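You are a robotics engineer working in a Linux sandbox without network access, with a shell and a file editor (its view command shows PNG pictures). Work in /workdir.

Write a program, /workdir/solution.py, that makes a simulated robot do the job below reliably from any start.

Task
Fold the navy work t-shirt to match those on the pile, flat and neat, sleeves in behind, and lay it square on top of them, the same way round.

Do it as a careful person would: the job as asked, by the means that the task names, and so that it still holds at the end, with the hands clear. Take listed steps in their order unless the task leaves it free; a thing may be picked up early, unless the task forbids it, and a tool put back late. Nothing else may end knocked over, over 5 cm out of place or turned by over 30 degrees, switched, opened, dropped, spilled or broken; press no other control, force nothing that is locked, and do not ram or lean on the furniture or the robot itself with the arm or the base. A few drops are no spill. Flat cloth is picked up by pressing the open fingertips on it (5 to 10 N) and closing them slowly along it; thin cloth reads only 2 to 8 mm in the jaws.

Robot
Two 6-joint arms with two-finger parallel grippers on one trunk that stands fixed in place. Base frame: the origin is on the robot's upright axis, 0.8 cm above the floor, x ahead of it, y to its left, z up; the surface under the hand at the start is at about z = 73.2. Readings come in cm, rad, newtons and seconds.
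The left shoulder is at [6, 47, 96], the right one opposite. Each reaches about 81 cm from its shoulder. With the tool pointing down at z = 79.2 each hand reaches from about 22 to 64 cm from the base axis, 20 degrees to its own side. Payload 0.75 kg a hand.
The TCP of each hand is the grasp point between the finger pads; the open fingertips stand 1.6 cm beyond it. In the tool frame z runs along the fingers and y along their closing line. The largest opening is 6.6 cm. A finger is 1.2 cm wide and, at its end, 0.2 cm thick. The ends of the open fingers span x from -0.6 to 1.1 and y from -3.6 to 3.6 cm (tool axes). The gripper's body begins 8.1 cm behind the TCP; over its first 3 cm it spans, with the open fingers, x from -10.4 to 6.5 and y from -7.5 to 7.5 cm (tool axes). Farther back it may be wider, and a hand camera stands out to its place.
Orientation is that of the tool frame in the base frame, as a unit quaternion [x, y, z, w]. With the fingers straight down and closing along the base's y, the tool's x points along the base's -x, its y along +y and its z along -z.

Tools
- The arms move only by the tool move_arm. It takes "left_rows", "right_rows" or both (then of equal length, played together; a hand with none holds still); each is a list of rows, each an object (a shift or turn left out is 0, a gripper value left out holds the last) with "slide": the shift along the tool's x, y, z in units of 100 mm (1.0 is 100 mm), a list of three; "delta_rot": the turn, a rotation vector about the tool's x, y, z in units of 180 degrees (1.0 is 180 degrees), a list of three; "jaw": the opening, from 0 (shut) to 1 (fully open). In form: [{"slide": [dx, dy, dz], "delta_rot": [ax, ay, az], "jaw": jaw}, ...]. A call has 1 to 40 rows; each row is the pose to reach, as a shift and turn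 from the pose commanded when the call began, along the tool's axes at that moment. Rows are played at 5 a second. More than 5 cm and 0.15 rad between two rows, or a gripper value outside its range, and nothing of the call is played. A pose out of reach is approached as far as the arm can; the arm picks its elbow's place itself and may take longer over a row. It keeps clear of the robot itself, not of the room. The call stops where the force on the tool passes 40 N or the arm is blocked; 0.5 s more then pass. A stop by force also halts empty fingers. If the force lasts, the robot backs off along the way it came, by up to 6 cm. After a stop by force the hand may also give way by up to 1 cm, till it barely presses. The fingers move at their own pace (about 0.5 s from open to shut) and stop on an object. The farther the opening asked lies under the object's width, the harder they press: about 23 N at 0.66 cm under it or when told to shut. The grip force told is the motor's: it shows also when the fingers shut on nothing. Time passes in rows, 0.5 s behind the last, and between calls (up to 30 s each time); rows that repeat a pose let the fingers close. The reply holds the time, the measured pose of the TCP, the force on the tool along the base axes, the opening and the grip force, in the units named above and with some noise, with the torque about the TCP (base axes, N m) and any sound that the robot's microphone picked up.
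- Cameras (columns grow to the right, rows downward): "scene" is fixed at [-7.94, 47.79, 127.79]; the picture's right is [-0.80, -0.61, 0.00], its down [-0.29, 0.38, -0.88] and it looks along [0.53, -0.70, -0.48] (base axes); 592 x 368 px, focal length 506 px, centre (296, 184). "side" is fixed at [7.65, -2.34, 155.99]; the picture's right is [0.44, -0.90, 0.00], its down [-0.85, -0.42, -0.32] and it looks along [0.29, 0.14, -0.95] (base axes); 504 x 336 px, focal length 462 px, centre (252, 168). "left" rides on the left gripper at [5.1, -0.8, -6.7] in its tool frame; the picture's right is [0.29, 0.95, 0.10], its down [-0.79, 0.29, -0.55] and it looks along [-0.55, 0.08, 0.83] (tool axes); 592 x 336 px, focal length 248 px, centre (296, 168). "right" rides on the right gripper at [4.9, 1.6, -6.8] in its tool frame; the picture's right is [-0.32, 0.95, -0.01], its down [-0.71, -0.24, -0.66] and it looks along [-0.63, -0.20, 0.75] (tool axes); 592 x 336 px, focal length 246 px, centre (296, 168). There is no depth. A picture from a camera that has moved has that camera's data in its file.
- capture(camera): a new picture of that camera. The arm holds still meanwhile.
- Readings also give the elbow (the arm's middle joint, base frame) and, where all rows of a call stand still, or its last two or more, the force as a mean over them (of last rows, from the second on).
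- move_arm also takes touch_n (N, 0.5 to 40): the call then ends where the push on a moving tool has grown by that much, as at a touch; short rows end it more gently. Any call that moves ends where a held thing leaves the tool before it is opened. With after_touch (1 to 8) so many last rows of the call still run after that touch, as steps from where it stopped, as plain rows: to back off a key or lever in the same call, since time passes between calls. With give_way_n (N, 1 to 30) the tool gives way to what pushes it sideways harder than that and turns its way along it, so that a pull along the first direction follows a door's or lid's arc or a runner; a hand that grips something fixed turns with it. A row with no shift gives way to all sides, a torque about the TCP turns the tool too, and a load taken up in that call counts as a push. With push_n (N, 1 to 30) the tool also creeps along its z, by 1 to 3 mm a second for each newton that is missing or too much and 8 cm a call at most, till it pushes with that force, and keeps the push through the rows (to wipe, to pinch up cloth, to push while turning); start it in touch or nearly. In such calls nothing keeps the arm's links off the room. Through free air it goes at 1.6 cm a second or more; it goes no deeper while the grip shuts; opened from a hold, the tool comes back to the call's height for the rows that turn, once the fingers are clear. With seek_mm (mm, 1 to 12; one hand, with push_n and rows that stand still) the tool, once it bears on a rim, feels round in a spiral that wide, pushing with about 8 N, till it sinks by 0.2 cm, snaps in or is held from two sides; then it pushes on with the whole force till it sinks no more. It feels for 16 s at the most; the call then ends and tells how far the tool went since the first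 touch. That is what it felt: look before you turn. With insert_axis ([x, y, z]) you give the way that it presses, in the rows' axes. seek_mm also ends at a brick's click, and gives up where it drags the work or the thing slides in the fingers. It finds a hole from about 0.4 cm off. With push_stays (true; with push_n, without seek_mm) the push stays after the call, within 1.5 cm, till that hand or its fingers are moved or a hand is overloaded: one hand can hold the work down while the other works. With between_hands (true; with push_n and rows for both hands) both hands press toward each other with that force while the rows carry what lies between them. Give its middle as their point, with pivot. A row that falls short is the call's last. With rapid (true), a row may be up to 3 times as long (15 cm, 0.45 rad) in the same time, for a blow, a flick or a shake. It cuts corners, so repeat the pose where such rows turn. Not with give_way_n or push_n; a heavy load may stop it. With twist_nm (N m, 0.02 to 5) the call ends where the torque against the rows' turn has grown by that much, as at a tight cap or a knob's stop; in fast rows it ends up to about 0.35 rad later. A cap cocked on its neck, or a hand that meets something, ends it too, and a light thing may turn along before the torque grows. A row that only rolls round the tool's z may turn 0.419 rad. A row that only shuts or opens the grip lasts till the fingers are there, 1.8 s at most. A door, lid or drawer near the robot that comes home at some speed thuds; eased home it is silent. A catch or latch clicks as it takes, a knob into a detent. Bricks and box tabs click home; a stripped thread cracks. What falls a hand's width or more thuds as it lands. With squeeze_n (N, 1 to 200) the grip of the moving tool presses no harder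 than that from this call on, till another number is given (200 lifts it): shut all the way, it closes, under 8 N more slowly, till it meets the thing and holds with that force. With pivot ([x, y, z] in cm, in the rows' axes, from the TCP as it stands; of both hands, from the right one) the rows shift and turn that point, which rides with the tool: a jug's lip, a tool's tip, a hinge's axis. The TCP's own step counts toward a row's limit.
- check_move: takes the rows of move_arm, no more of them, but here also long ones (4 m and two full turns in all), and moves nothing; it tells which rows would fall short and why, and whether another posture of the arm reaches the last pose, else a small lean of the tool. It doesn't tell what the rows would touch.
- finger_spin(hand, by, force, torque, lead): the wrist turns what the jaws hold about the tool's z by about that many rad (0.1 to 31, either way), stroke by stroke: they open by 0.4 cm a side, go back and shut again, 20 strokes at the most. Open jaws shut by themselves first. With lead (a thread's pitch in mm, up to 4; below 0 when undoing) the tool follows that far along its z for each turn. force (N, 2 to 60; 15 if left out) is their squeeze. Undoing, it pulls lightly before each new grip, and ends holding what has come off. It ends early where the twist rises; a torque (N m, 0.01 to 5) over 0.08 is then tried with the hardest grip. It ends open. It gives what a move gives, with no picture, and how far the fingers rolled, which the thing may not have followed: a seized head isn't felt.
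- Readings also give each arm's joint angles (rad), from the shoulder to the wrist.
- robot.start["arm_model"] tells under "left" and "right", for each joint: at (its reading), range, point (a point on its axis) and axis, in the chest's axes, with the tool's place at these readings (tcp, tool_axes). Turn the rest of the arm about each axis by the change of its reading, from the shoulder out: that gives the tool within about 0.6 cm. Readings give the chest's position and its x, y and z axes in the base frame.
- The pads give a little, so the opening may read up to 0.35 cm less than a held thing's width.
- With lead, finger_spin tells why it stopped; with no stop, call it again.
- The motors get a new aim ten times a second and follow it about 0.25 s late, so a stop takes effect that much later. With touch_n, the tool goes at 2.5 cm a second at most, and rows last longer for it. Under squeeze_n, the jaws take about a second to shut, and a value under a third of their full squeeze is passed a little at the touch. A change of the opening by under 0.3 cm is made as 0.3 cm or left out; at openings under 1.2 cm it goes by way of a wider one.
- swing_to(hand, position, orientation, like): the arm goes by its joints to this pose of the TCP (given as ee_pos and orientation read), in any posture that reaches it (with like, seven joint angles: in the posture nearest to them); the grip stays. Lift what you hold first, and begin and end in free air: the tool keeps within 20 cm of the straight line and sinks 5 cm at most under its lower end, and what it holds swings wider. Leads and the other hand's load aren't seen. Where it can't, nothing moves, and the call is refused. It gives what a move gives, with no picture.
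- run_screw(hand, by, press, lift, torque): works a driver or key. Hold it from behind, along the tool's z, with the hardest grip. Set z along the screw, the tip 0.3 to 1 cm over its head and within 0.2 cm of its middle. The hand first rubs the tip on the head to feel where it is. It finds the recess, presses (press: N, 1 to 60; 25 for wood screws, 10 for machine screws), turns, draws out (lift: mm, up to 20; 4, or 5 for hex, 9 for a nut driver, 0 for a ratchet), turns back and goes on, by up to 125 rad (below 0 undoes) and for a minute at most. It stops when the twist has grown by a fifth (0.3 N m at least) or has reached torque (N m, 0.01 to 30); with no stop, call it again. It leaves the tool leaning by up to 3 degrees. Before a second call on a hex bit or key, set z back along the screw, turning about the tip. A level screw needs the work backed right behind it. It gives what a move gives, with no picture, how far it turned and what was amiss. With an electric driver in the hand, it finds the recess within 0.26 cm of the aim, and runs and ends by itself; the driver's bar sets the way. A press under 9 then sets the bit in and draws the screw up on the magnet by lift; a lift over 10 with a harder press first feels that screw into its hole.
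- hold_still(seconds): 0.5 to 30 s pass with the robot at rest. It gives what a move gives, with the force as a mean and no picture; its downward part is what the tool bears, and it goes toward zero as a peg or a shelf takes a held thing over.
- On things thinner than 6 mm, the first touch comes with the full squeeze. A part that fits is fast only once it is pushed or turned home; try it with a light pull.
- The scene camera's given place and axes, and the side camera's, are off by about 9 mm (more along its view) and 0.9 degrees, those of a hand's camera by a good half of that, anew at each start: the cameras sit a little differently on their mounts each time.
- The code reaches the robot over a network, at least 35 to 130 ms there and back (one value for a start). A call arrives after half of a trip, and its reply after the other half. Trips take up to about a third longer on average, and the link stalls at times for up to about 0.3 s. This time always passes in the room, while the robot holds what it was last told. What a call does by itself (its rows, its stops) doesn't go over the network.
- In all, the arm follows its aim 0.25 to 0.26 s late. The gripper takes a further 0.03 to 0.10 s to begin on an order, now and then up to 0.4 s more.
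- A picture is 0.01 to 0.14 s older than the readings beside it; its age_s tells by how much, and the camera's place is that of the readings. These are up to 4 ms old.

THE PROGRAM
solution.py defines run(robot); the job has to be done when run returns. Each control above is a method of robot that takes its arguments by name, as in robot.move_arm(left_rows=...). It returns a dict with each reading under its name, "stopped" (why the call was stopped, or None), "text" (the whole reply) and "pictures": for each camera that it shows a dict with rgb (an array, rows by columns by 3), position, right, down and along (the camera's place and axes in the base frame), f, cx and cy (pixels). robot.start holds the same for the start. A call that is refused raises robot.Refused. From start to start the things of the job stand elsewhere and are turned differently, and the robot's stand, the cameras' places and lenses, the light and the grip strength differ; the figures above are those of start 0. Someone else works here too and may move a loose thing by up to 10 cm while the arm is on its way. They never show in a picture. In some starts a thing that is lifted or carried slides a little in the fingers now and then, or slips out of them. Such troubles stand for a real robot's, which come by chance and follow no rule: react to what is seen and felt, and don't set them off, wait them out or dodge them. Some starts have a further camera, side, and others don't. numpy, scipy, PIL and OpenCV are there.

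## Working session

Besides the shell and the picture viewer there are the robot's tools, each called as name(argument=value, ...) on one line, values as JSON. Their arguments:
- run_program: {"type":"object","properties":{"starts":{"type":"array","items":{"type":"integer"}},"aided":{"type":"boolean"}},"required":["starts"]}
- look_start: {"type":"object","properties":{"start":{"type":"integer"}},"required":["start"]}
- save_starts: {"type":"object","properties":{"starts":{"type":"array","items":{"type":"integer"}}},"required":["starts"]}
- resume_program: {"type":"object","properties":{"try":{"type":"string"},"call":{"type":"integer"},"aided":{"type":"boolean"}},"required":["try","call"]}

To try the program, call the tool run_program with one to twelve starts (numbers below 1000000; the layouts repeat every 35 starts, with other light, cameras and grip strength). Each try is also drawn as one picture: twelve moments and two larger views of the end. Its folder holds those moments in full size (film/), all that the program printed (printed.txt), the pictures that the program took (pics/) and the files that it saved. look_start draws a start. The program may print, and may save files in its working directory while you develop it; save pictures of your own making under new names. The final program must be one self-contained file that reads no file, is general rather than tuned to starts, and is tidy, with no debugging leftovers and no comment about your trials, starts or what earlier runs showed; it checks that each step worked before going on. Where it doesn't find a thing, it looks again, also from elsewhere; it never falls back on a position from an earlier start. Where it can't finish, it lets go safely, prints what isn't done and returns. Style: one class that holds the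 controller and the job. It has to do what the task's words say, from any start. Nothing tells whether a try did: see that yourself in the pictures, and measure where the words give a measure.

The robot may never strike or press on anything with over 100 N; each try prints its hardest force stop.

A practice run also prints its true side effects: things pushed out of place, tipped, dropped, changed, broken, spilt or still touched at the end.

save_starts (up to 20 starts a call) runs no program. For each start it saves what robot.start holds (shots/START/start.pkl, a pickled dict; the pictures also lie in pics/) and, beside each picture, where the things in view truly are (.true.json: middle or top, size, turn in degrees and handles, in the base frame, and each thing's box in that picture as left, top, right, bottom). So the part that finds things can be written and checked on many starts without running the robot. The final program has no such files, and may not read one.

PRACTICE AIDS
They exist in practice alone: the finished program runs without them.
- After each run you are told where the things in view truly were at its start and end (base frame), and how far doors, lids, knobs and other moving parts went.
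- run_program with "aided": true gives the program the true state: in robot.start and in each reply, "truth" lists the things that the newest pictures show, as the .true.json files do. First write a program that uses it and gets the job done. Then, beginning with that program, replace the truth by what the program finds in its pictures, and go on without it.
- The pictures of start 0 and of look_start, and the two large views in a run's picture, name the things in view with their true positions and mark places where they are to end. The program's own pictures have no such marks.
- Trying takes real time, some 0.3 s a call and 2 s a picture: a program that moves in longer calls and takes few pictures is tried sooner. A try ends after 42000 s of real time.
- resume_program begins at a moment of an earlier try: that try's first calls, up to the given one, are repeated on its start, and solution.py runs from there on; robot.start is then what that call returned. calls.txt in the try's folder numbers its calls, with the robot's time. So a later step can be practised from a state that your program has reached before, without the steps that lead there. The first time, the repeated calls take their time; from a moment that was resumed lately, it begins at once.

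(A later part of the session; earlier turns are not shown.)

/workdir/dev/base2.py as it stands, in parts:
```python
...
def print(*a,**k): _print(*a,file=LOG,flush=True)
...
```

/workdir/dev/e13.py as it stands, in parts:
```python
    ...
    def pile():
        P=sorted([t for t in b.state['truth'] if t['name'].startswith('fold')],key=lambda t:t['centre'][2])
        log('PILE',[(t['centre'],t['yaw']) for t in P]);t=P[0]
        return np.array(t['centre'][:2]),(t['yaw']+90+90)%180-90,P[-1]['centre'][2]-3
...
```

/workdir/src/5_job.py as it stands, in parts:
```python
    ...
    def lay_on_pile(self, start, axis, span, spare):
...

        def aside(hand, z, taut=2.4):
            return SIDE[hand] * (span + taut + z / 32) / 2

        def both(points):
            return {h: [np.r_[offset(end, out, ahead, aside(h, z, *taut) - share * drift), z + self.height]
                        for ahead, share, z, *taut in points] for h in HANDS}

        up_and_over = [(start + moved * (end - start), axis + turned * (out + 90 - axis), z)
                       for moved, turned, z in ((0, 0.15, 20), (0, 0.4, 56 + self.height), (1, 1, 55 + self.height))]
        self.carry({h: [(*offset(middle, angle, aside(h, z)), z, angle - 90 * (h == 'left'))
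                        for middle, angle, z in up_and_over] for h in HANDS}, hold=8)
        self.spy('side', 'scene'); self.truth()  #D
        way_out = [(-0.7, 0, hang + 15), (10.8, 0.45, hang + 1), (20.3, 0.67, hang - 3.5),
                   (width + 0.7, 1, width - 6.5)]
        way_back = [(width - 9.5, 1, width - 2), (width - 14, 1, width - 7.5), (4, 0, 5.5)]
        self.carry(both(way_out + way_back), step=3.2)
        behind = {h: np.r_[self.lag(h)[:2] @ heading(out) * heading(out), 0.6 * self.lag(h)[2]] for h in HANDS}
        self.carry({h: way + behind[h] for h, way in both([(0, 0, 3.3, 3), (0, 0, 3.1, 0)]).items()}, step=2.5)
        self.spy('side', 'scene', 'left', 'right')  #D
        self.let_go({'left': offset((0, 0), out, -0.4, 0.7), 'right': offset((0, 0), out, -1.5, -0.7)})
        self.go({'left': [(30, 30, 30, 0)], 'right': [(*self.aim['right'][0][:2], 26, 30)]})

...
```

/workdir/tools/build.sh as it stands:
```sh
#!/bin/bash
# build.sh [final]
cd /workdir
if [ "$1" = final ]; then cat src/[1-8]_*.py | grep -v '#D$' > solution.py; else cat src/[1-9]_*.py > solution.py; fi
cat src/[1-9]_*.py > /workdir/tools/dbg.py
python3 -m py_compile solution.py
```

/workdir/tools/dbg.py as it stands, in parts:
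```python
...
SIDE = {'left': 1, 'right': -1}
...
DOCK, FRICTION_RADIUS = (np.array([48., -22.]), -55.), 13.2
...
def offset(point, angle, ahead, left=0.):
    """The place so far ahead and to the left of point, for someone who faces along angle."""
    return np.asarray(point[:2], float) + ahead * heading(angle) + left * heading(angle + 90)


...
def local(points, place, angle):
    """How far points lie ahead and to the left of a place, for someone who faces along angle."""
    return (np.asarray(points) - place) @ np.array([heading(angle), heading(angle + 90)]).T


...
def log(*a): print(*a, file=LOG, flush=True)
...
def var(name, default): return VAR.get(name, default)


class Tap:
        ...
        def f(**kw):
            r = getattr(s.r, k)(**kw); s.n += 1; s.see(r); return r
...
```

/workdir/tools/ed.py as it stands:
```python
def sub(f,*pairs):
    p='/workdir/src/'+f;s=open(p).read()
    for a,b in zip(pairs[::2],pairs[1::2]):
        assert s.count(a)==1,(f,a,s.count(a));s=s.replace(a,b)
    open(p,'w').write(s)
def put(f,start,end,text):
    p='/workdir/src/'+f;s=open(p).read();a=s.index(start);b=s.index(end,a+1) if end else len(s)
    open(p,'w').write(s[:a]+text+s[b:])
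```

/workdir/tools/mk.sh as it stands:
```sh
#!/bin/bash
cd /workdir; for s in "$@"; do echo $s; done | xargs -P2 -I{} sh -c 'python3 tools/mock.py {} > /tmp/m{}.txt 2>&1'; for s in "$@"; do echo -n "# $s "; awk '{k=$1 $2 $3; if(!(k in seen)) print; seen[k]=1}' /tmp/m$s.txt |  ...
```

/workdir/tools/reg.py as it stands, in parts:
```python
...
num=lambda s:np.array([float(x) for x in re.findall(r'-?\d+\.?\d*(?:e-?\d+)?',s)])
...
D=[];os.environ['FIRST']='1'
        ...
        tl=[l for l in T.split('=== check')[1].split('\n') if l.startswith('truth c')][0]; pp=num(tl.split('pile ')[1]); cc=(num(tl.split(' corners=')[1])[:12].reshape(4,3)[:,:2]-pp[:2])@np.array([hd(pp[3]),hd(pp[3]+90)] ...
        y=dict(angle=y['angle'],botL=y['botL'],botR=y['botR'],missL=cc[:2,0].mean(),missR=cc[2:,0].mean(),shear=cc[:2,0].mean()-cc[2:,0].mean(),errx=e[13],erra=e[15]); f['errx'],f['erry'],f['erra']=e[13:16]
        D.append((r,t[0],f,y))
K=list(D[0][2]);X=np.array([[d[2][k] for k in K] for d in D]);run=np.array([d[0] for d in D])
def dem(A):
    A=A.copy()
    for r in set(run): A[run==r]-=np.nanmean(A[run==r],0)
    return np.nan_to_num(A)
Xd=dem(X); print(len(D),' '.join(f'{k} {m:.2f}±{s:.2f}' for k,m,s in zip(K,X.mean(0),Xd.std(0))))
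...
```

```bash
cd /workdir && for r in 044 045 046 049 052 057; do f=$(ls runs/${r}_start*/solution.py | head -1); echo $r; grep -n 'drift\|hang + 15\|hang - ' $f | cut -c1-210; done
```

```text
044
045
046
888:            return {h: [np.r_[offset(end, out, ahead, aside(h, z, *taut) - drift), z + self.height]
889:                        for ahead, drift, z, *taut in points] for h in HANDS}
891:        self.carry(both([(1.5, 0, hang + 15), (13, 1.1, hang + 1), (var('drag', 22.5), 1.6, hang - 3.5), (width + 2, 2.4, width - 6.5),
049
886:            return {h: [np.r_[offset(end, out, ahead, aside(h, z, *taut) - drift), z + self.height]
887:                        for ahead, drift, z, *taut in points] for h in HANDS}
889:        self.carry(both([(1.5, 0, hang + 15), (13, 1.1, hang + 1), (22.5, 1.6, hang - 3.5), (width + 2, 2.4, width - 6.5),
052
907:        drift = 2.4 - 0.4 * local(self.pile[0], *DOCK)[1]
910:            return {h: [np.r_[offset(end, out, ahead, aside(h, z, *taut) - share * drift), z + self.height]
913:        self.carry(both([(-0.7, 0, hang + 15), (10.8, 0.45, hang + 1), (20.3, 0.67, hang - 3.5), (width + 0.7, 1, width - 6.5),
057
907:        drift = 2.4 - 0.4 * local(self.pile[0], *DOCK)[1]
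910:            return {h: [np.r_[offset(end, out, ahead, aside(h, z, *taut) - share * drift), z + self.height]
913:        self.carry(both([(-0.7, 0, hang + 15), (10.8, 0.45, hang + 1), (20.3, 0.67, hang - 3.5), (width + 0.7, 1, width - 6.5),
```

```bash
cd /workdir && python3 - <<'EOF'
s=open('/workdir/tools/reg.py').read()
s=s.replace("        D.append((r,t[0],f,y))","""        f['out']=(f['px']-48)*.819+(f['py']+22)*.574; f['al']=(f['px']-48)*.574-(f['py']+22)*.819; f['drift']=2.4-(0.4*f['out'] if '052'<=r<='061' else 0); f['early']=float(r<'052')
        if 'DRIFT' in T: f['drift']=num(T.split('DRIFT')[1][:8])[0]
        y['missLb']=y['missL']-e[13]+e[15]*.24
        D.append((r,t[0],f,y))""")
s=s.replace("    for r in set(run): A[run==r]-=np.nanmean(A[run==r],0)","    if os.environ.get('POOL'): A-=np.nanmean(A,0)\n    else:\n      for r in set(run): A[run==r]-=np.nanmean(A[run==r],0)")
s=s.replace(",errx=e[13],erra=e[15])",")")
open('/workdir/tools/reg.py','w').write(s)
EOF
for F in out,al,pa,drift,dz,wL,wR,erra,early out,al,pa,drift,early out,pa,drift py,pa,drift; do echo $F; POOL=1 F=$F python3 tools/reg.py 046 049 052 057 058 061 | tail -4; done; POOL=1 P=px,py,pa,erra,dz,drift python3 tools/reg.py 057 058 061 | tail -33 | cut -c1-90
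```

```text
out,al,pa,drift,dz,wL,wR,erra,early
missL 1.61->0.92 [-0.34  0.39 -0.24  0.09  0.91 -5.03  0.76 -0.34 -0.03] t [-2.04  3.31 -4.18  0.26  1.96 -2.72  0.42 -4.31 -0.1 ]
missR 0.85->0.66 [-0.07 -0.06 -0.11 -0.67 -0.32  0.65 -1.89  0.06  0.31] t [-0.55 -0.65 -2.62 -2.58 -0.97  0.49 -1.45  1.03  1.51]
shear 1.54->0.86 [-0.28  0.45 -0.13  0.76  1.23 -5.68  2.65 -0.4  -0.34] t [-1.74  4.02 -2.43  2.26  2.83 -3.27  1.56 -5.37 -1.26]
missLb 1.61->0.94 [-0.44  0.4  -0.21  0.    0.99 -3.59  1.41  0.    0.12] t [-2.53  3.27 -3.6   0.    2.09 -1.89  0.76  0.03  0.42]
out,al,pa,drift,early
missL 1.61->1.16 [-0.27  0.34 -0.2   0.2   0.02] t [-1.42  2.4  -2.96  0.44  0.06]
missR 0.85->0.69 [-0.13 -0.02 -0.1  -0.71  0.28] t [-1.12 -0.25 -2.59 -2.71  1.31]
shear 1.54->1.22 [-0.14  0.36 -0.1   0.91 -0.26] t [-0.72  2.42 -1.35  1.95 -0.69]
missLb 1.61->1.02 [-0.43  0.31 -0.19 -0.02  0.13] t [-2.58  2.48 -3.15 -0.04  0.41]
out,pa,drift
missL 1.61->1.21 [-0.16 -0.19  0.16] t [-0.82 -2.85  0.38]
missR 0.85->0.70 [-0.14 -0.12 -0.86] t [-1.32 -3.03 -3.59]
shear 1.54->1.28 [-0.01 -0.07  1.02] t [-0.06 -1.04  2.32]
missLb 1.61->1.07 [-0.33 -0.18 -0.11] t [-1.97 -3.1  -0.3 ]
py,pa,drift
missL 1.61->1.16 [-0.43 -0.21  0.22] t [-2.56 -4.22  0.69]
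missR 0.85->0.71 [-0.03 -0.15 -0.68] t [-0.25 -5.04 -3.46]
shear 1.54->1.23 [-0.4  -0.06  0.9 ] t [-2.27 -1.07  2.65]
missLb 1.61->1.03 [-0.44 -0.24  0.18] t [-2.97 -5.51  0.64]
['px', 'py', 'pa', 'erra', 'dz', 'drift']
061 304 ang -8.0 botL -18.5 botR -17.5 | 47.1 -20.1 -52.9 2.1 -1.6 2.2 out 0.4
058 336 ang -6.7 botL -16.1 botR -17.0 | 45.7 -23.6 -56.1 3.9 -1.4 3.5 out -2.8
058 338 ang -6.5 botL -16.0 botR -17.1 | 44.6 -22.1 -51.9 2.1 -1.6 3.5 out -2.9
057 326 ang -6.0 botL -18.0 botR -17.0 | 45.7 -21.9 -50.1 0.9 -1.1 3.1 out -1.8
058 335 ang -6.0 botL -16.5 botR -17.8 | 44.6 -23.1 -55.0 0.0 -0.8 3.8 out -3.4
058 347 ang -6.0 botL -17.1 botR -16.9 | 49.6 -22.5 -48.9 -0.9 -1.2 2.0 out 1.1
061 345 ang -5.3 botL -16.2 botR -17.2 | 44.6 -22.1 -51.6 1.4 -0.7 3.5 out -2.9
057 328 ang -5.1 botL -18.1 botR -17.7 | 44.4 -22.5 -53.3 0.7 -1.4 3.7 out -3.2
058 332 ang -4.7 botL -18.8 botR -18.1 | 44.8 -21.6 -52.1 -0.1 -1.3 3.4 out -2.4
058 333 ang -4.7 botL -16.1 botR -17.0 | 45.7 -22.4 -55.6 0.4 -0.7 3.3 out -2.1
061 302 ang -4.2 botL -17.1 botR -16.8 | 44.6 -21.5 -53.5 1.5 -1.2 3.4 out -2.5
057 320 ang -4.1 botL -17.0 botR -17.1 | 44.2 -22.1 -52.9 2.1 -1.2 3.7 out -3.2
057 327 ang -4.0 botL -17.8 botR -17.5 | 48.8 -21.7 -47.0 -2.0 -1.1 2.1 out 0.8
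058 337 ang -3.8 botL -16.9 botR -17.1 | 45.7 -21.5 -53.1 -0.1 -1.3 3.0 out -1.6
061 293 ang -3.4 botL -17.4 botR -17.0 | 44.4 -22.5 -52.9 1.1 -1.3 3.7 out -3.2
057 330 ang -3.1 botL -17.3 botR -18.0 | 45.7 -22.0 -52.5 1.5 -1.4 3.2 out -1.9
061 298 ang -2.9 botL -17.9 botR -17.0 | 45.5 -22.5 -53.9 1.1 -1.3 3.3 out -2.3
057 323 ang -2.9 botL -16.1 botR -17.0 | 44.6 -22.1 -53.0 1.0 -1.2 3.5 out -2.9
057 331 ang -2.2 botL -18.8 botR -18.0 | 46.4 -20.7 -49.1 -2.1 -1.2 2.6 out -0.6
057 319 ang -1.8 botL -18.2 botR -17.1 | 46.1 -22.3 -51.3 -2.3 -1.6 3.1 out -1.7
058 346 ang -1.7 botL -17.2 botR -16.4 | 44.9 -22.5 -55.4 -2.4 -1.2 3.5 out -2.8
057 325 ang -1.5 botL -18.5 botR -17.8 | 48.2 -22.1 -46.9 0.1 -1.2 2.4 out 0.1
057 321 ang -1.4 botL -18.0 botR -17.4 | 49.8 -23.1 -47.2 -0.2 -1.6 2.1 out 0.8
058 341 ang -1.4 botL -19.1 botR -17.4 | 47.6 -20.7 -46.5 -1.5 -1.3 2.2 out 0.5
057 322 ang -1.2 botL -17.9 botR -17.2 | 49.9 -22.4 -46.1 -1.1 -1.6 1.9 out 1.3
061 281 ang -0.7 botL -19.6 botR -17.7 | 49.2 -20.7 -45.1 -0.1 -0.6 1.7 out 1.7
058 343 ang -0.5 botL -17.4 botR -17.3 | 46.6 -20.4 -48.6 -0.6 -0.7 2.5 out -0.2
058 349 ang 3.5 botL -19.0 botR -16.8 | 44.4 -21.2 -53.2 1.8 -1.4 3.4 out -2.5
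061 313 ang 3.5 botL -19.6 botR -17.6 | 49.5 -21.2 -43.2 1.8 -0.8 1.7 out 1.7
061 316 ang 5.2 botL -20.4 botR -18.7 | 49.2 -20.7 -43.3 1.7 -0.9 1.7 out 1.7
057 324 ang 5.3 botL -19.4 botR -16.7 | 49.2 -21.4 -45.5 0.5 -1.1 1.9 out 1.4
061 348 ang 6.8 botL -19.8 botR -17.2 | 48.4 -21.1 -44.4 1.6 -1.2 2.1 out 0.9
```

```bash
cd /workdir && for F in px,py,pa py,pa pa py,pa,wL,dz; do echo $F; POOL=1 F=$F python3 tools/reg.py 052 057 058 061 | tail -7 | cut -c1-110; done;  POOL=1 python3 tools/reg.py 052 057 058 061 | sed -n '1p;5,8p' | cut -c1-520; for s in 313 316 293 345; do echo "#$s"; sed -n '/=== fetch/,/=== sides/p' runs/061_start$s/log.txt | grep '^stroke\|^draw' | sed 's/np.float64//g; s/array//g; s/\([0-9]\.[0-9]\)[0-9]*/\1/g' | tr -d '()[],' | tr -s ' '; done
```

```text
px,py,pa
angle 3.74->2.59 [-0.42  0.88  0.75] t [-0.98  1.63  3.32]
botL 1.21->0.74 [ 0.06 -0.39 -0.22] t [ 0.48 -2.5  -3.34]
botR 0.44->0.41 [ 0.07 -0.03 -0.07] t [ 0.97 -0.33 -1.89]
missL 1.64->1.08 [ 0.04 -0.53 -0.26] t [ 0.21 -2.35 -2.75]
missR 0.62->0.59 [ 0.03  0.17 -0.06] t [ 0.32  1.43 -1.26]
shear 1.69->1.22 [ 0.01 -0.7  -0.2 ] t [ 0.03 -2.78 -1.84]
missLb 1.60->0.97 [-0.12 -0.55 -0.2 ] t [-0.76 -2.76 -2.4 ]
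py,pa
angle 3.74->2.62 [0.96 0.56] t [1.79 4.66]
botL 1.21->0.75 [-0.4  -0.19] t [-2.6  -5.55]
botR 0.44->0.41 [-0.04 -0.04] t [-0.49 -2.  ]
missL 1.64->1.08 [-0.54 -0.24] t [-2.42 -4.88]
missR 0.62->0.59 [ 0.17 -0.05] t [ 1.39 -1.87]
shear 1.69->1.22 [-0.71 -0.19] t [-2.82 -3.44]
missLb 1.60->0.97 [-0.53 -0.26] t [-2.65 -5.74]
pa
angle 3.74->2.73 [0.65] t [5.79]
botL 1.21->0.81 [-0.23] t [-6.82]
botR 0.44->0.41 [-0.04] t [-2.44]
missL 1.64->1.16 [-0.3] t [-6.12]
missR 0.62->0.60 [-0.03] t [-1.37]
shear 1.69->1.34 [-0.26] t [-4.7]
missLb 1.60->1.06 [-0.31] t [-7.02]
py,pa,wL,dz
angle 3.74->2.61 [0.93 0.55 2.7  0.61] t [1.7  4.52 0.37 0.37]
botL 1.21->0.72 [-0.43 -0.2  -1.37  0.61] t [-2.89 -5.86 -0.69  1.33]
botR 0.44->0.41 [-0.04 -0.04  0.26 -0.01] t [-0.47 -1.96  0.23 -0.05]
missL 1.64->0.91 [-0.58 -0.25 -8.41  0.78] t [-3.06 -5.84 -3.33  1.35]
missR 0.62->0.58 [ 0.19 -0.05 -0.33 -0.33] t [ 1.55 -1.7  -0.2  -0.9 ]
shear 1.69->1.05 [-0.77 -0.2  -8.08  1.11] t [-3.52 -4.13 -2.78  1.68]
missLb 1.60->0.86 [-0.59 -0.27 -5.16  1.06] t [-3.3  -6.67 -2.17  1.95]
38 len 27.78±1.07 axis 17.93±3.09 dlen 0.49±0.16 ax-print 4.32±3.12 notip 0.05±0.22 ax-tip 5.14±3.01 moved 3.48±1.40 printoff 14.37±0.52 ax-fold -4.19±2.47 latR -0.02±0.33 latL -0.86±0.23 alongL -0.10±0.16 leanR 33.37±3.72 leanL 21.68±6.36 span 25.01±0.40 wR 0.58±0.07 wL 0.36±0.06 dz -1.19±0.28 taut 1.38±0.50 zR 0.82±0.20 zL 0.47±0.52 px 46.63±1.95 py -21.69±0.88 pa -50.27±3.91 height 3.57±0.12 size 27.72±0.21 spreadL 0.21±0.03 spreadR 0.19±0.03 halfL 0.34±0.03 halfR 0.35±0.03 rx 26.35±0.58 ry 0.29±0.30 rz 1.19±0.2
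missL -1.4 -0.6 0.1 -2.1 sd 1.64: pa->1.16 wL->1.02 moved->0.93 erra->0.82 [-0.27 -6.97 -0.34 -0.3 ]
missR -0.5 -1.1 -1.0 -0.8 sd 0.62: spreadL->0.56 dlen->0.53 ry->0.50 len->0.48 [11.28  1.51 -0.73 -0.12]
shear -0.9 0.5 1.0 -1.4 sd 1.69: pa->1.34 erra->1.16 ax-print->0.99 py->0.91 [-0.25 -0.5  -0.16 -0.49]
missLb -1.0 -0.3 0.4 -1.3 sd 1.60: pa->1.06 ax-print->0.88 wL->0.84 py->0.80 [-0.28 -0.14 -4.69 -0.35]
#313
stroke 47. -44.1 9.3 44.7 -33.0 -14.1 46.2 -58.2 99.3 38.3 -45.6 75.8 
stroke 46.2 -32.5 -13.4 47.7 -22. -54.2 37.1 -44.5 76.5 33.0 -25.1 35.7
#316
stroke 46.5 -43.2 5.2 44.5 -32.6 -16.9 45.4 -57.2 95.2 38.2 -45.2 73.1 
stroke 45.9 -32.2 -16.8 47.7 -22. -54.2 36.9 -44.0 73.2 33.3 -25.8 35.7
#293
stroke 47.9 -43. -9.1 53.2 -30.5 -40.8 39.2 -55.7 80.8 39.1 -36.7 49.1 
stroke 53.5 -30.3 -38.0 46.5 -22. -58.0 65.5 -47.7 141.9 51.9 -42.4 122. 
#345
stroke 45.2 -44.8 -13.3 51.8 -31.4 -42.3 36.7 -56.9 76.6 38.5 -37.8 47.6
stroke 52.5 -30.9 -38.8 46.5 -22. -58.0 63.1 -49.7 141.1 50.3 -43.2 122. 
```

```bash
cd /workdir && for F in out pa py,pa; do for R in "044 045" "046 049" "052 057 058 061"; do echo "$F | $R"; F=$F python3 tools/reg.py $R | tail -7 | grep 'angle\|missL\|missR' | cut -c1-70 | tr '\n' ';'; echo; done; done
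```

```text
out | 044 045
angle 2.82->2.69 [0.59] t [1.46];missL 1.14->1.09 [-0.23] t [-1.4];missR 0.49->0.47 [-0.11] t [-1.53];missLb 1.48->1.32 [-0.47] t [-2.37];
out | 046 049
angle 3.93->3.43 [1.24] t [2.7];missL 1.55->1.34 [-0.5] t [-2.77];missR 0.99->0.89 [-0.29] t [-2.43];missLb 1.59->1.21 [-0.66] t [-4.04];
out | 052 057 058 061
angle 3.52->2.95 [1.11] t [4.];missL 1.41->1.09 [-0.52] t [-5.04];missR 0.58->0.57 [-0.07] t [-1.38];missLb 1.46->1.02 [-0.6] t [-6.29];
pa | 044 045
angle 2.82->2.66 [0.3] t [1.67];missL 1.14->1.08 [-0.12] t [-1.64];missR 0.49->0.49 [-0.02] t [-0.5];missLb 1.48->1.36 [-0.18] t [-1.97];
pa | 046 049
angle 3.93->3.75 [0.3] t [1.52];missL 1.55->1.31 [-0.21] t [-3.05];missR 0.99->0.79 [-0.15] t [-3.64];missLb 1.59->1.19 [-0.27] t [-4.24];
pa | 052 057 058 061
angle 3.52->2.60 [0.65] t [5.61];missL 1.41->1.02 [-0.27] t [-5.86];missR 0.58->0.56 [-0.04] t [-1.82];missLb 1.46->1.00 [-0.29] t [-6.61];
py,pa | 044 045
angle 2.82->2.65 [0.1  0.29] t [0.15 1.37];missL 1.14->1.07 [ 0.17 -0.15] t [ 0.63 -1.75];missR 0.49->0.48 [ 0.13 -0.04] t [ 1.06 -0.97];missLb 1.48->1.34 [ 0.3  -0.23] t [ 0.89 -2.19];
py,pa | 046 049
angle 3.93->3.10 [2.05 0.18] t [3.25 1.05];missL 1.55->1.26 [-0.35 -0.19] t [-1.35 -2.78];missR 0.99->0.79 [-0.04 -0.15] t [-0.25 -3.49];missLb 1.59->1.13 [-0.37 -0.25] t [-1.62 -3.99];
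py,pa | 052 057 058 061
angle 3.52->2.57 [0.63 0.59] t [1.05 4.68];missL 1.41->0.99 [-0.39 -0.23] t [-1.71 -4.75];missR 0.58->0.56 [ 0.06 -0.05] t [ 0.44 -1.83];missLb 1.46->0.95 [-0.44 -0.25] t [-2.   -5.41];
```

```bash
cd /workdir && cat >> tools/reg.py <<'EOF'
if os.environ.get('C'):
    for c in os.environ['C'].split(','):
        v=Xd[:,K.index(c)] if c in K else dem(np.array([d[3][c] for d in D]))
        R=[(np.corrcoef(v,Xd[:,j])[0,1],K[j],np.polyfit(v,Xd[:,j],1)[0]) for j in range(len(K)) if Xd[:,j].std()>0]
        print('CORR',c,' '.join('%s %.2f(%.2f)'%(k,r,s) for r,k,s in sorted(R,key=lambda t:-abs(t[0]))[:22]))
EOF
T=1 POOL=1 C=pa,missLb python3 tools/reg.py 046 049 052 057 058 061 | grep 'CORR\|^missLb\|^shear'
```

```text
shear -0.4 -0.5 -0.9 0.5 1.0 -1.4 sd 1.54: drift->1.30 erra->1.14 cenx->0.95 slLx->0.84 [ 0.9  -0.5   0.98 -0.4 ]
missLb -0.4 0.1 -1.0 -0.3 0.4 -1.3 sd 1.61: pa->1.12 cenx->0.95 Lx->0.74 hemLx->0.64 [-0.19  1.22  0.97 -0.31]
CORR pa pa 1.00(1.00) out 0.81(0.36) px 0.78(0.38) drift -0.62(-0.09) cenx -0.47(-0.13) al 0.47(0.15) hemRx -0.43(-0.31) latR -0.41(-0.04) slRx -0.39(-0.22) moved 0.37(0.20) py 0.35(0.09) ry 0.31(0.02) hemLx -0.27(-0.10) axis 0.26(0.23) leanL -0.26(-0.44) Ly 0.26(0.04) size -0.24(-0.01) alongL 0.23(0.01) neckx -0.22(-0.07) necky 0.22(0.08) printoff 0.20(0.03) rz -0.20(-0.01)
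CORR missLb pa -0.72(-1.77) out -0.70(-0.77) cenx 0.66(0.47) px -0.60(-0.73) slRx 0.58(0.80) hemRx 0.54(0.97) drift 0.52(0.20) py -0.49(-0.30) necky -0.44(-0.41) moved -0.43(-0.58) latR 0.40(0.09) neckx 0.36(0.29) axis -0.35(-0.76) leanL 0.34(1.44) Ly -0.33(-0.13) size 0.32(0.04) zL 0.29(0.09) hemLx 0.29(0.28) printoff -0.27(-0.11) ax-tip -0.24(-0.54) leanR 0.22(0.51) al -0.22(-0.17)
```

```bash
cd /workdir && cat > /tmp/e.py <<'EOF'
import sys; sys.path.insert(0,'/workdir/tools')
from ed import *
sub('5_job.py','''        drift = 2.4 - 0.4 * local(self.pile[0], *DOCK)[1]
''','''        lead = 0.22 * (self.pile[1] - DOCK[1]) + 0.35 * (self.pile[0] - DOCK[0])[1] - 0.9
        tilt = 0.4 * lead * var('tilt', 0); log('DRIFT 2.7    LEAD', lead); lead *= 1 - var('tilt', 0)  #D
''','''aside(h, z, *taut) - share * drift), z + self.height]
                        for ahead, share, z, *taut in points]''','''aside(h, z, *taut) - drift), z + self.height - SIDE[h] * tilt * (z > 30)]
                        for ahead, drift, z, *taut in points]''',
'''        way_out = [(-0.7, 0, hang + 15), (10.8, 0.45, hang + 1), (20.3, 0.67, hang - 3.5),
                   (width + 0.7, 1, width - 6.5)]
        way_back = [(width - 9.5, 1, width - 2), (width - 14, 1, width - 7.5), (4, 0, 5.5)]
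''','''        way_out = [(-0.7, lead, hang + 15), (10.8, lead + 1.2, hang + 1), (20.3, lead + 1.8, hang - 3.5),
                   (width + 0.7, lead + 2.7, width - 6.5)]
        way_back = [(width - 9.5, lead + 2.7, width - 2), (width - 14, lead + 2.7, width - 7.5), (4, 0, 5.5)]
''','''        up_and_over = [(start + moved * (end - start), axis''','''        shift = offset(end, self.pile[1], lead) - start
        up_and_over = [(start + moved * shift, axis''')
EOF
python3 /tmp/e.py && python3 -c "
import json;json.dump({str(s):{'tilt':1} for s in (348,281,289,286,287,290)},open('src/var.json','w'))" && tools/build.sh && W=200 tools/mk.sh 33 | grep -o 'strain[^;]*\|done.*\|TROUBLE[^;]*'
```

```text
TROUBLE cannot unpack non-iterable NoneType object Traceback mos
done t= 203.9
```

run_program(starts=[313,348,316,281,324,289,321,286,322,287,325,290], aided=true)

```text
start 313: the program ran to its end; ended at 254 s after 168 calls; force stops 0; side effects: none; picture: runs/062_start313/film.png
truly, at the start (base frame, cm): navy work t-shirt middle [38.8, 17.9, 75.2], its own corners (two of the hem, then the upper outer ends) [[24.2, 4.7, 73.6], [25.4, 34.3, 73.9], [48.3, 40.2, 73.9], [39.0, -1.2, 75.9]], the middle of its top edge [52.3, 20.0, 74.3], 32% lying open; folded work t-shirt middle [48.7, -32.6, 76.4], turned -79.0 degrees; folded work t-shirt middle [49.2, -32.4, 74.4], turned -82.0 degrees
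truly, at the end (base frame, cm): navy work t-shirt middle [48.3, -31.3, 78.5], its own corners (two of the hem, then the upper outer ends) [[58.7, -24.3, 78.0], [63.3, -32.4, 77.5], [54.8, -25.7, 78.3], [56.9, -33.8, 77.5]], the middle of its top edge [65.8, -26.9, 77.5], 29% lying open; folded work t-shirt middle [49.5, -31.2, 76.4], turned -77.0 degrees; folded work t-shirt middle [50.0, -31.6, 74.4], turned -79.0 degrees

start 348: the program ran to its end; ended at 258 s after 178 calls; force stops 0; side effects: none; picture: runs/062_start348/film.png
truly, at the start (base frame, cm): navy work t-shirt middle [38.8, 17.9, 76.4], its own corners (two of the hem, then the upper outer ends) [[24.2, 4.7, 74.8], [25.4, 34.3, 75.1], [48.3, 40.2, 75.1], [39.0, -1.2, 77.1]], the middle of its top edge [52.3, 20.0, 75.5], 32% lying open; folded work t-shirt middle [48.7, -32.6, 77.6], turned -79.0 degrees; folded work t-shirt middle [49.2, -32.4, 75.5], turned -82.0 degrees
truly, at the end (base frame, cm): navy work t-shirt middle [48.3, -34.2, 79.6], its own corners (two of the hem, then the upper outer ends) [[56.9, -31.1, 78.9], [64.5, -36.3, 78.7], [57.8, -28.7, 79.7], [53.4, -39.4, 79.1]], the middle of its top edge [65.9, -28.8, 78.7], 29% lying open; folded work t-shirt middle [51.1, -33.6, 77.6], turned -78.0 degrees; folded work t-shirt middle [51.5, -33.8, 75.5], turned -80.0 degrees
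The shirt is not neatly folded on the pile: a move ended early (right hand out of reach, approached as far as the arm can).

start 316: the program ran to its end; ended at 241 s after 162 calls; force stops 0; side effects: none; picture: runs/062_start316/film.png
truly, at the start (base frame, cm): navy work t-shirt middle [46.6, 5.2, 75.3], its own corners (two of the hem, then the upper outer ends) [[31.0, -6.8, 73.7], [34.6, 22.6, 74.0], [57.9, 26.7, 74.0], [45.4, -13.8, 76.0]], the middle of its top edge [60.3, 6.3, 74.4], 32% lying open
truly, at the end (base frame, cm): navy work t-shirt middle [59.5, -39.7, 78.6], its own corners (two of the hem, then the upper outer ends) [[71.4, -30.2, 78.0], [71.7, -41.9, 77.6], [66.9, -36.2, 78.0], [70.3, -41.7, 77.6]], the middle of its top edge [77.2, -38.5, 77.7], 30% lying open; folded work t-shirt middle [60.2, -39.6, 76.5], turned -83.0 degrees; folded work t-shirt middle [60.5, -39.9, 74.5], turned -85.0 degrees

start 281: the program ran to its end; ended at 254 s after 165 calls; force stops 0; side effects: none; picture: runs/062_start281/film.png
truly, at the start (base frame, cm): navy work t-shirt middle [46.6, 5.2, 75.9], its own corners (two of the hem, then the upper outer ends) [[31.0, -6.8, 74.4], [34.6, 22.6, 74.6], [57.9, 26.7, 74.6], [45.4, -13.8, 76.6]], the middle of its top edge [60.3, 6.3, 75.0], 32% lying open
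truly, at the end (base frame, cm): navy work t-shirt middle [60.2, -40.1, 79.2], its own corners (two of the hem, then the upper outer ends) [[72.3, -34.2, 78.5], [71.3, -41.1, 78.3], [67.7, -37.0, 78.9], [69.4, -44.6, 78.3]], the middle of its top edge [78.6, -37.4, 78.3], 29% lying open; folded work t-shirt middle [60.9, -39.8, 77.1], turned -81.0 degrees; folded work t-shirt middle [61.1, -40.1, 75.1], turned -84.0 degrees

start 324: the program ran to its end; ended at 262 s after 170 calls; force stops 0; side effects: none; picture: runs/062_start324/film.png
truly, at the start (base frame, cm): navy work t-shirt middle [41.7, 12.8, 75.9], its own corners (two of the hem, then the upper outer ends) [[34.5, -5.5, 74.3], [22.4, 21.6, 74.6], [40.2, 37.0, 74.6], [50.4, -4.1, 76.6]], the middle of its top edge [52.8, 20.8, 75.0], 32% lying open; folded work t-shirt middle [52.0, -32.7, 77.1], turned -82.0 degrees; folded work t-shirt middle [52.5, -33.0, 75.1], turned -84.0 degrees
truly, at the end (base frame, cm): navy work t-shirt middle [52.7, -32.8, 79.3], its own corners (two of the hem, then the upper outer ends) [[64.8, -29.4, 78.2], [68.3, -36.9, 78.2], [61.5, -29.9, 79.6], [60.1, -36.6, 78.5]], the middle of its top edge [70.2, -30.4, 78.2], 28% lying open; folded work t-shirt middle [53.1, -32.2, 77.1], turned -81.0 degrees; folded work t-shirt middle [53.6, -32.5, 75.1], turned -83.0 degrees

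start 289: the program ran to its end; ended at 234 s after 165 calls; force stops 0; side effects: none; picture: runs/062_start289/film.png
truly, at the start (base frame, cm): navy work t-shirt middle [41.7, 12.8, 76.2], its own corners (two of the hem, then the upper outer ends) [[34.5, -5.5, 74.7], [22.4, 21.6, 74.9], [40.2, 37.0, 74.9], [50.4, -4.1, 76.9]], the middle of its top edge [52.8, 20.8, 75.3], 32% lying open
truly, at the end (base frame, cm): navy work t-shirt middle [52.1, -35.5, 79.5], its own corners (two of the hem, then the upper outer ends) [[64.0, -31.4, 78.6], [68.9, -40.3, 78.6], [60.0, -33.4, 79.2], [60.2, -39.6, 78.5]], the middle of its top edge [69.0, -32.0, 78.6], 28% lying open; folded work t-shirt middle [54.0, -34.2, 77.4], turned -81.0 degrees; folded work t-shirt middle [54.5, -34.6, 75.4], turned -85.0 degrees

start 321: the program ran to its end; ended at 247 s after 159 calls; force stops 0; side effects: none; picture: runs/062_start321/film.png
truly, at the start (base frame, cm): navy work t-shirt middle [44.9, 1.3, 74.9], its own corners (two of the hem, then the upper outer ends) [[29.5, -11.0, 73.4], [32.6, 18.5, 73.6], [55.7, 23.0, 73.7], [44.0, -17.7, 75.6]], the middle of its top edge [58.5, 2.6, 74.0], 32% lying open; folded work t-shirt middle [49.3, -40.7, 76.1], turned -77.0 degrees; folded work t-shirt middle [49.7, -41.0, 74.1], turned -80.0 degrees
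truly, at the end (base frame, cm): navy work t-shirt middle [47.3, -40.5, 78.4], its own corners (two of the hem, then the upper outer ends) [[58.4, -35.1, 77.6], [60.1, -41.7, 77.3], [55.1, -38.2, 78.9], [55.4, -45.0, 77.8]], the middle of its top edge [64.2, -35.0, 77.3], 28% lying open; folded work t-shirt middle [48.7, -39.1, 76.1], turned -75.0 degrees; folded work t-shirt middle [49.0, -40.0, 74.1], turned -77.0 degrees

start 286: the program ran to its end; ended at 256 s after 165 calls; force stops 0; side effects: none; picture: runs/062_start286/film.png
truly, at the start (base frame, cm): navy work t-shirt middle [44.9, 1.3, 75.7], its own corners (two of the hem, then the upper outer ends) [[29.5, -11.0, 74.1], [32.6, 18.5, 74.4], [55.7, 23.0, 74.4], [44.0, -17.7, 76.4]], the middle of its top edge [58.5, 2.6, 74.8], 32% lying open; folded work t-shirt middle [49.3, -40.7, 76.9], turned -77.0 degrees; folded work t-shirt middle [49.7, -41.0, 74.9], turned -80.0 degrees
truly, at the end (base frame, cm): navy work t-shirt middle [46.4, -40.1, 79.1], its own corners (two of the hem, then the upper outer ends) [[55.2, -35.0, 78.3], [58.4, -39.0, 78.0], [53.4, -36.4, 78.9], [54.5, -43.5, 78.0]], the middle of its top edge [63.9, -34.3, 78.0], 29% lying open; folded work t-shirt middle [48.3, -38.9, 76.9], turned -76.0 degrees; folded work t-shirt middle [48.4, -39.7, 74.9], turned -77.0 degrees

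start 322: the program ran to its end; ended at 239 s after 156 calls; force stops 0; side effects: none; picture: runs/062_start322/film.png
truly, at the start (base frame, cm): navy work t-shirt middle [35.0, -2.2, 76.6], its own corners (two of the hem, then the upper outer ends) [[19.8, -14.7, 75.1], [22.4, 14.9, 75.4], [45.5, 19.7, 75.4], [34.4, -21.2, 77.4]], the middle of its top edge [48.6, -0.6, 75.8], 32% lying open; folded work t-shirt middle [44.0, -50.1, 77.9], turned -86.0 degrees
truly, at the end (base frame, cm): navy work t-shirt middle [43.5, -51.9, 80.0], its own corners (two of the hem, then the upper outer ends) [[55.4, -50.7, 80.3], [55.2, -55.7, 79.0], [51.3, -50.0, 80.5], [51.8, -58.6, 79.0]], the middle of its top edge [62.1, -52.3, 79.0], 29% lying open; folded work t-shirt middle [43.3, -51.2, 77.9], turned -88.0 degrees; folded work t-shirt middle [43.8, -51.0, 75.8], turned -91.0 degrees; punch comb middle [57.1, 57.8, 78.5], turned -97.0 degrees

start 287: the program ran to its end; ended at 252 s after 161 calls; force stops 0; side effects: none; picture: runs/062_start287/film.png
truly, at the start (base frame, cm): navy work t-shirt middle [35.0, -2.1, 76.0], its own corners (two of the hem, then the upper outer ends) [[19.8, -14.7, 74.4], [22.4, 14.9, 74.7], [45.5, 19.7, 74.7], [34.4, -21.2, 76.7]], the middle of its top edge [48.6, -0.6, 75.1], 32% lying open; folded work t-shirt middle [44.1, -50.1, 77.2], turned -86.0 degrees
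truly, at the end (base frame, cm): navy work t-shirt middle [44.0, -51.8, 79.4], its own corners (two of the hem, then the upper outer ends) [[57.7, -48.3, 78.5], [58.4, -59.2, 78.3], [51.1, -48.9, 80.0], [53.1, -56.3, 78.3]], the middle of its top edge [61.6, -51.4, 78.3], 28% lying open; folded work t-shirt middle [44.7, -51.7, 77.2], turned -88.0 degrees; folded work t-shirt middle [45.2, -51.5, 75.2], turned -90.0 degrees; punch comb middle [57.1, 57.8, 77.8], turned -97.0 degrees; punch comb middle [57.7, 62.6, 77.9], turned -97.0 degrees

start 325: the program ran to its end; ended at 258 s after 170 calls; force stops 0; side effects: none; picture: runs/062_start325/film.png
truly, at the start (base frame, cm): navy work t-shirt middle [38.0, 1.0, 76.2], its own corners (two of the hem, then the upper outer ends) [[20.6, -8.1, 74.6], [29.1, 20.3, 74.9], [52.7, 20.4, 74.9], [33.6, -17.5, 76.9]], the middle of its top edge [51.6, -0.2, 75.3], 31% lying open; folded work t-shirt middle [43.2, -44.3, 77.4], turned -94.0 degrees; folded work t-shirt middle [43.7, -45.5, 75.3], turned -96.0 degrees
truly, at the end (base frame, cm): navy work t-shirt middle [41.0, -44.3, 79.6], its own corners (two of the hem, then the upper outer ends) [[49.5, -44.1, 79.8], [53.0, -48.9, 78.8], [50.3, -40.5, 80.6], [47.9, -48.1, 78.6]], the middle of its top edge [59.4, -46.5, 78.5], 28% lying open; folded work t-shirt middle [43.0, -43.3, 77.4], turned -92.0 degrees; folded work t-shirt middle [43.5, -44.1, 75.3], turned -95.0 degrees

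start 290: the program ran to its end; ended at 237 s after 157 calls; force stops 0; side effects: none; picture: runs/062_start290/film.png
truly, at the start (base frame, cm): navy work t-shirt middle [38.0, 1.0, 76.1], its own corners (two of the hem, then the upper outer ends) [[20.6, -8.1, 74.5], [29.1, 20.3, 74.8], [52.7, 20.4, 74.8], [33.6, -17.5, 76.8]], the middle of its top edge [51.6, -0.2, 75.2], 31% lying open
truly, at the end (base frame, cm): navy work t-shirt middle [40.9, -45.3, 79.6], its own corners (two of the hem, then the upper outer ends) [[46.7, -46.4, 78.8], [49.8, -49.8, 80.4], [50.0, -44.7, 80.2], [51.7, -50.7, 78.4]], the middle of its top edge [60.6, -48.8, 78.5], 29% lying open; folded work t-shirt middle [43.1, -46.1, 77.3], turned -96.0 degrees; folded work t-shirt middle [43.5, -47.5, 75.2], turned -98.0 degrees
```

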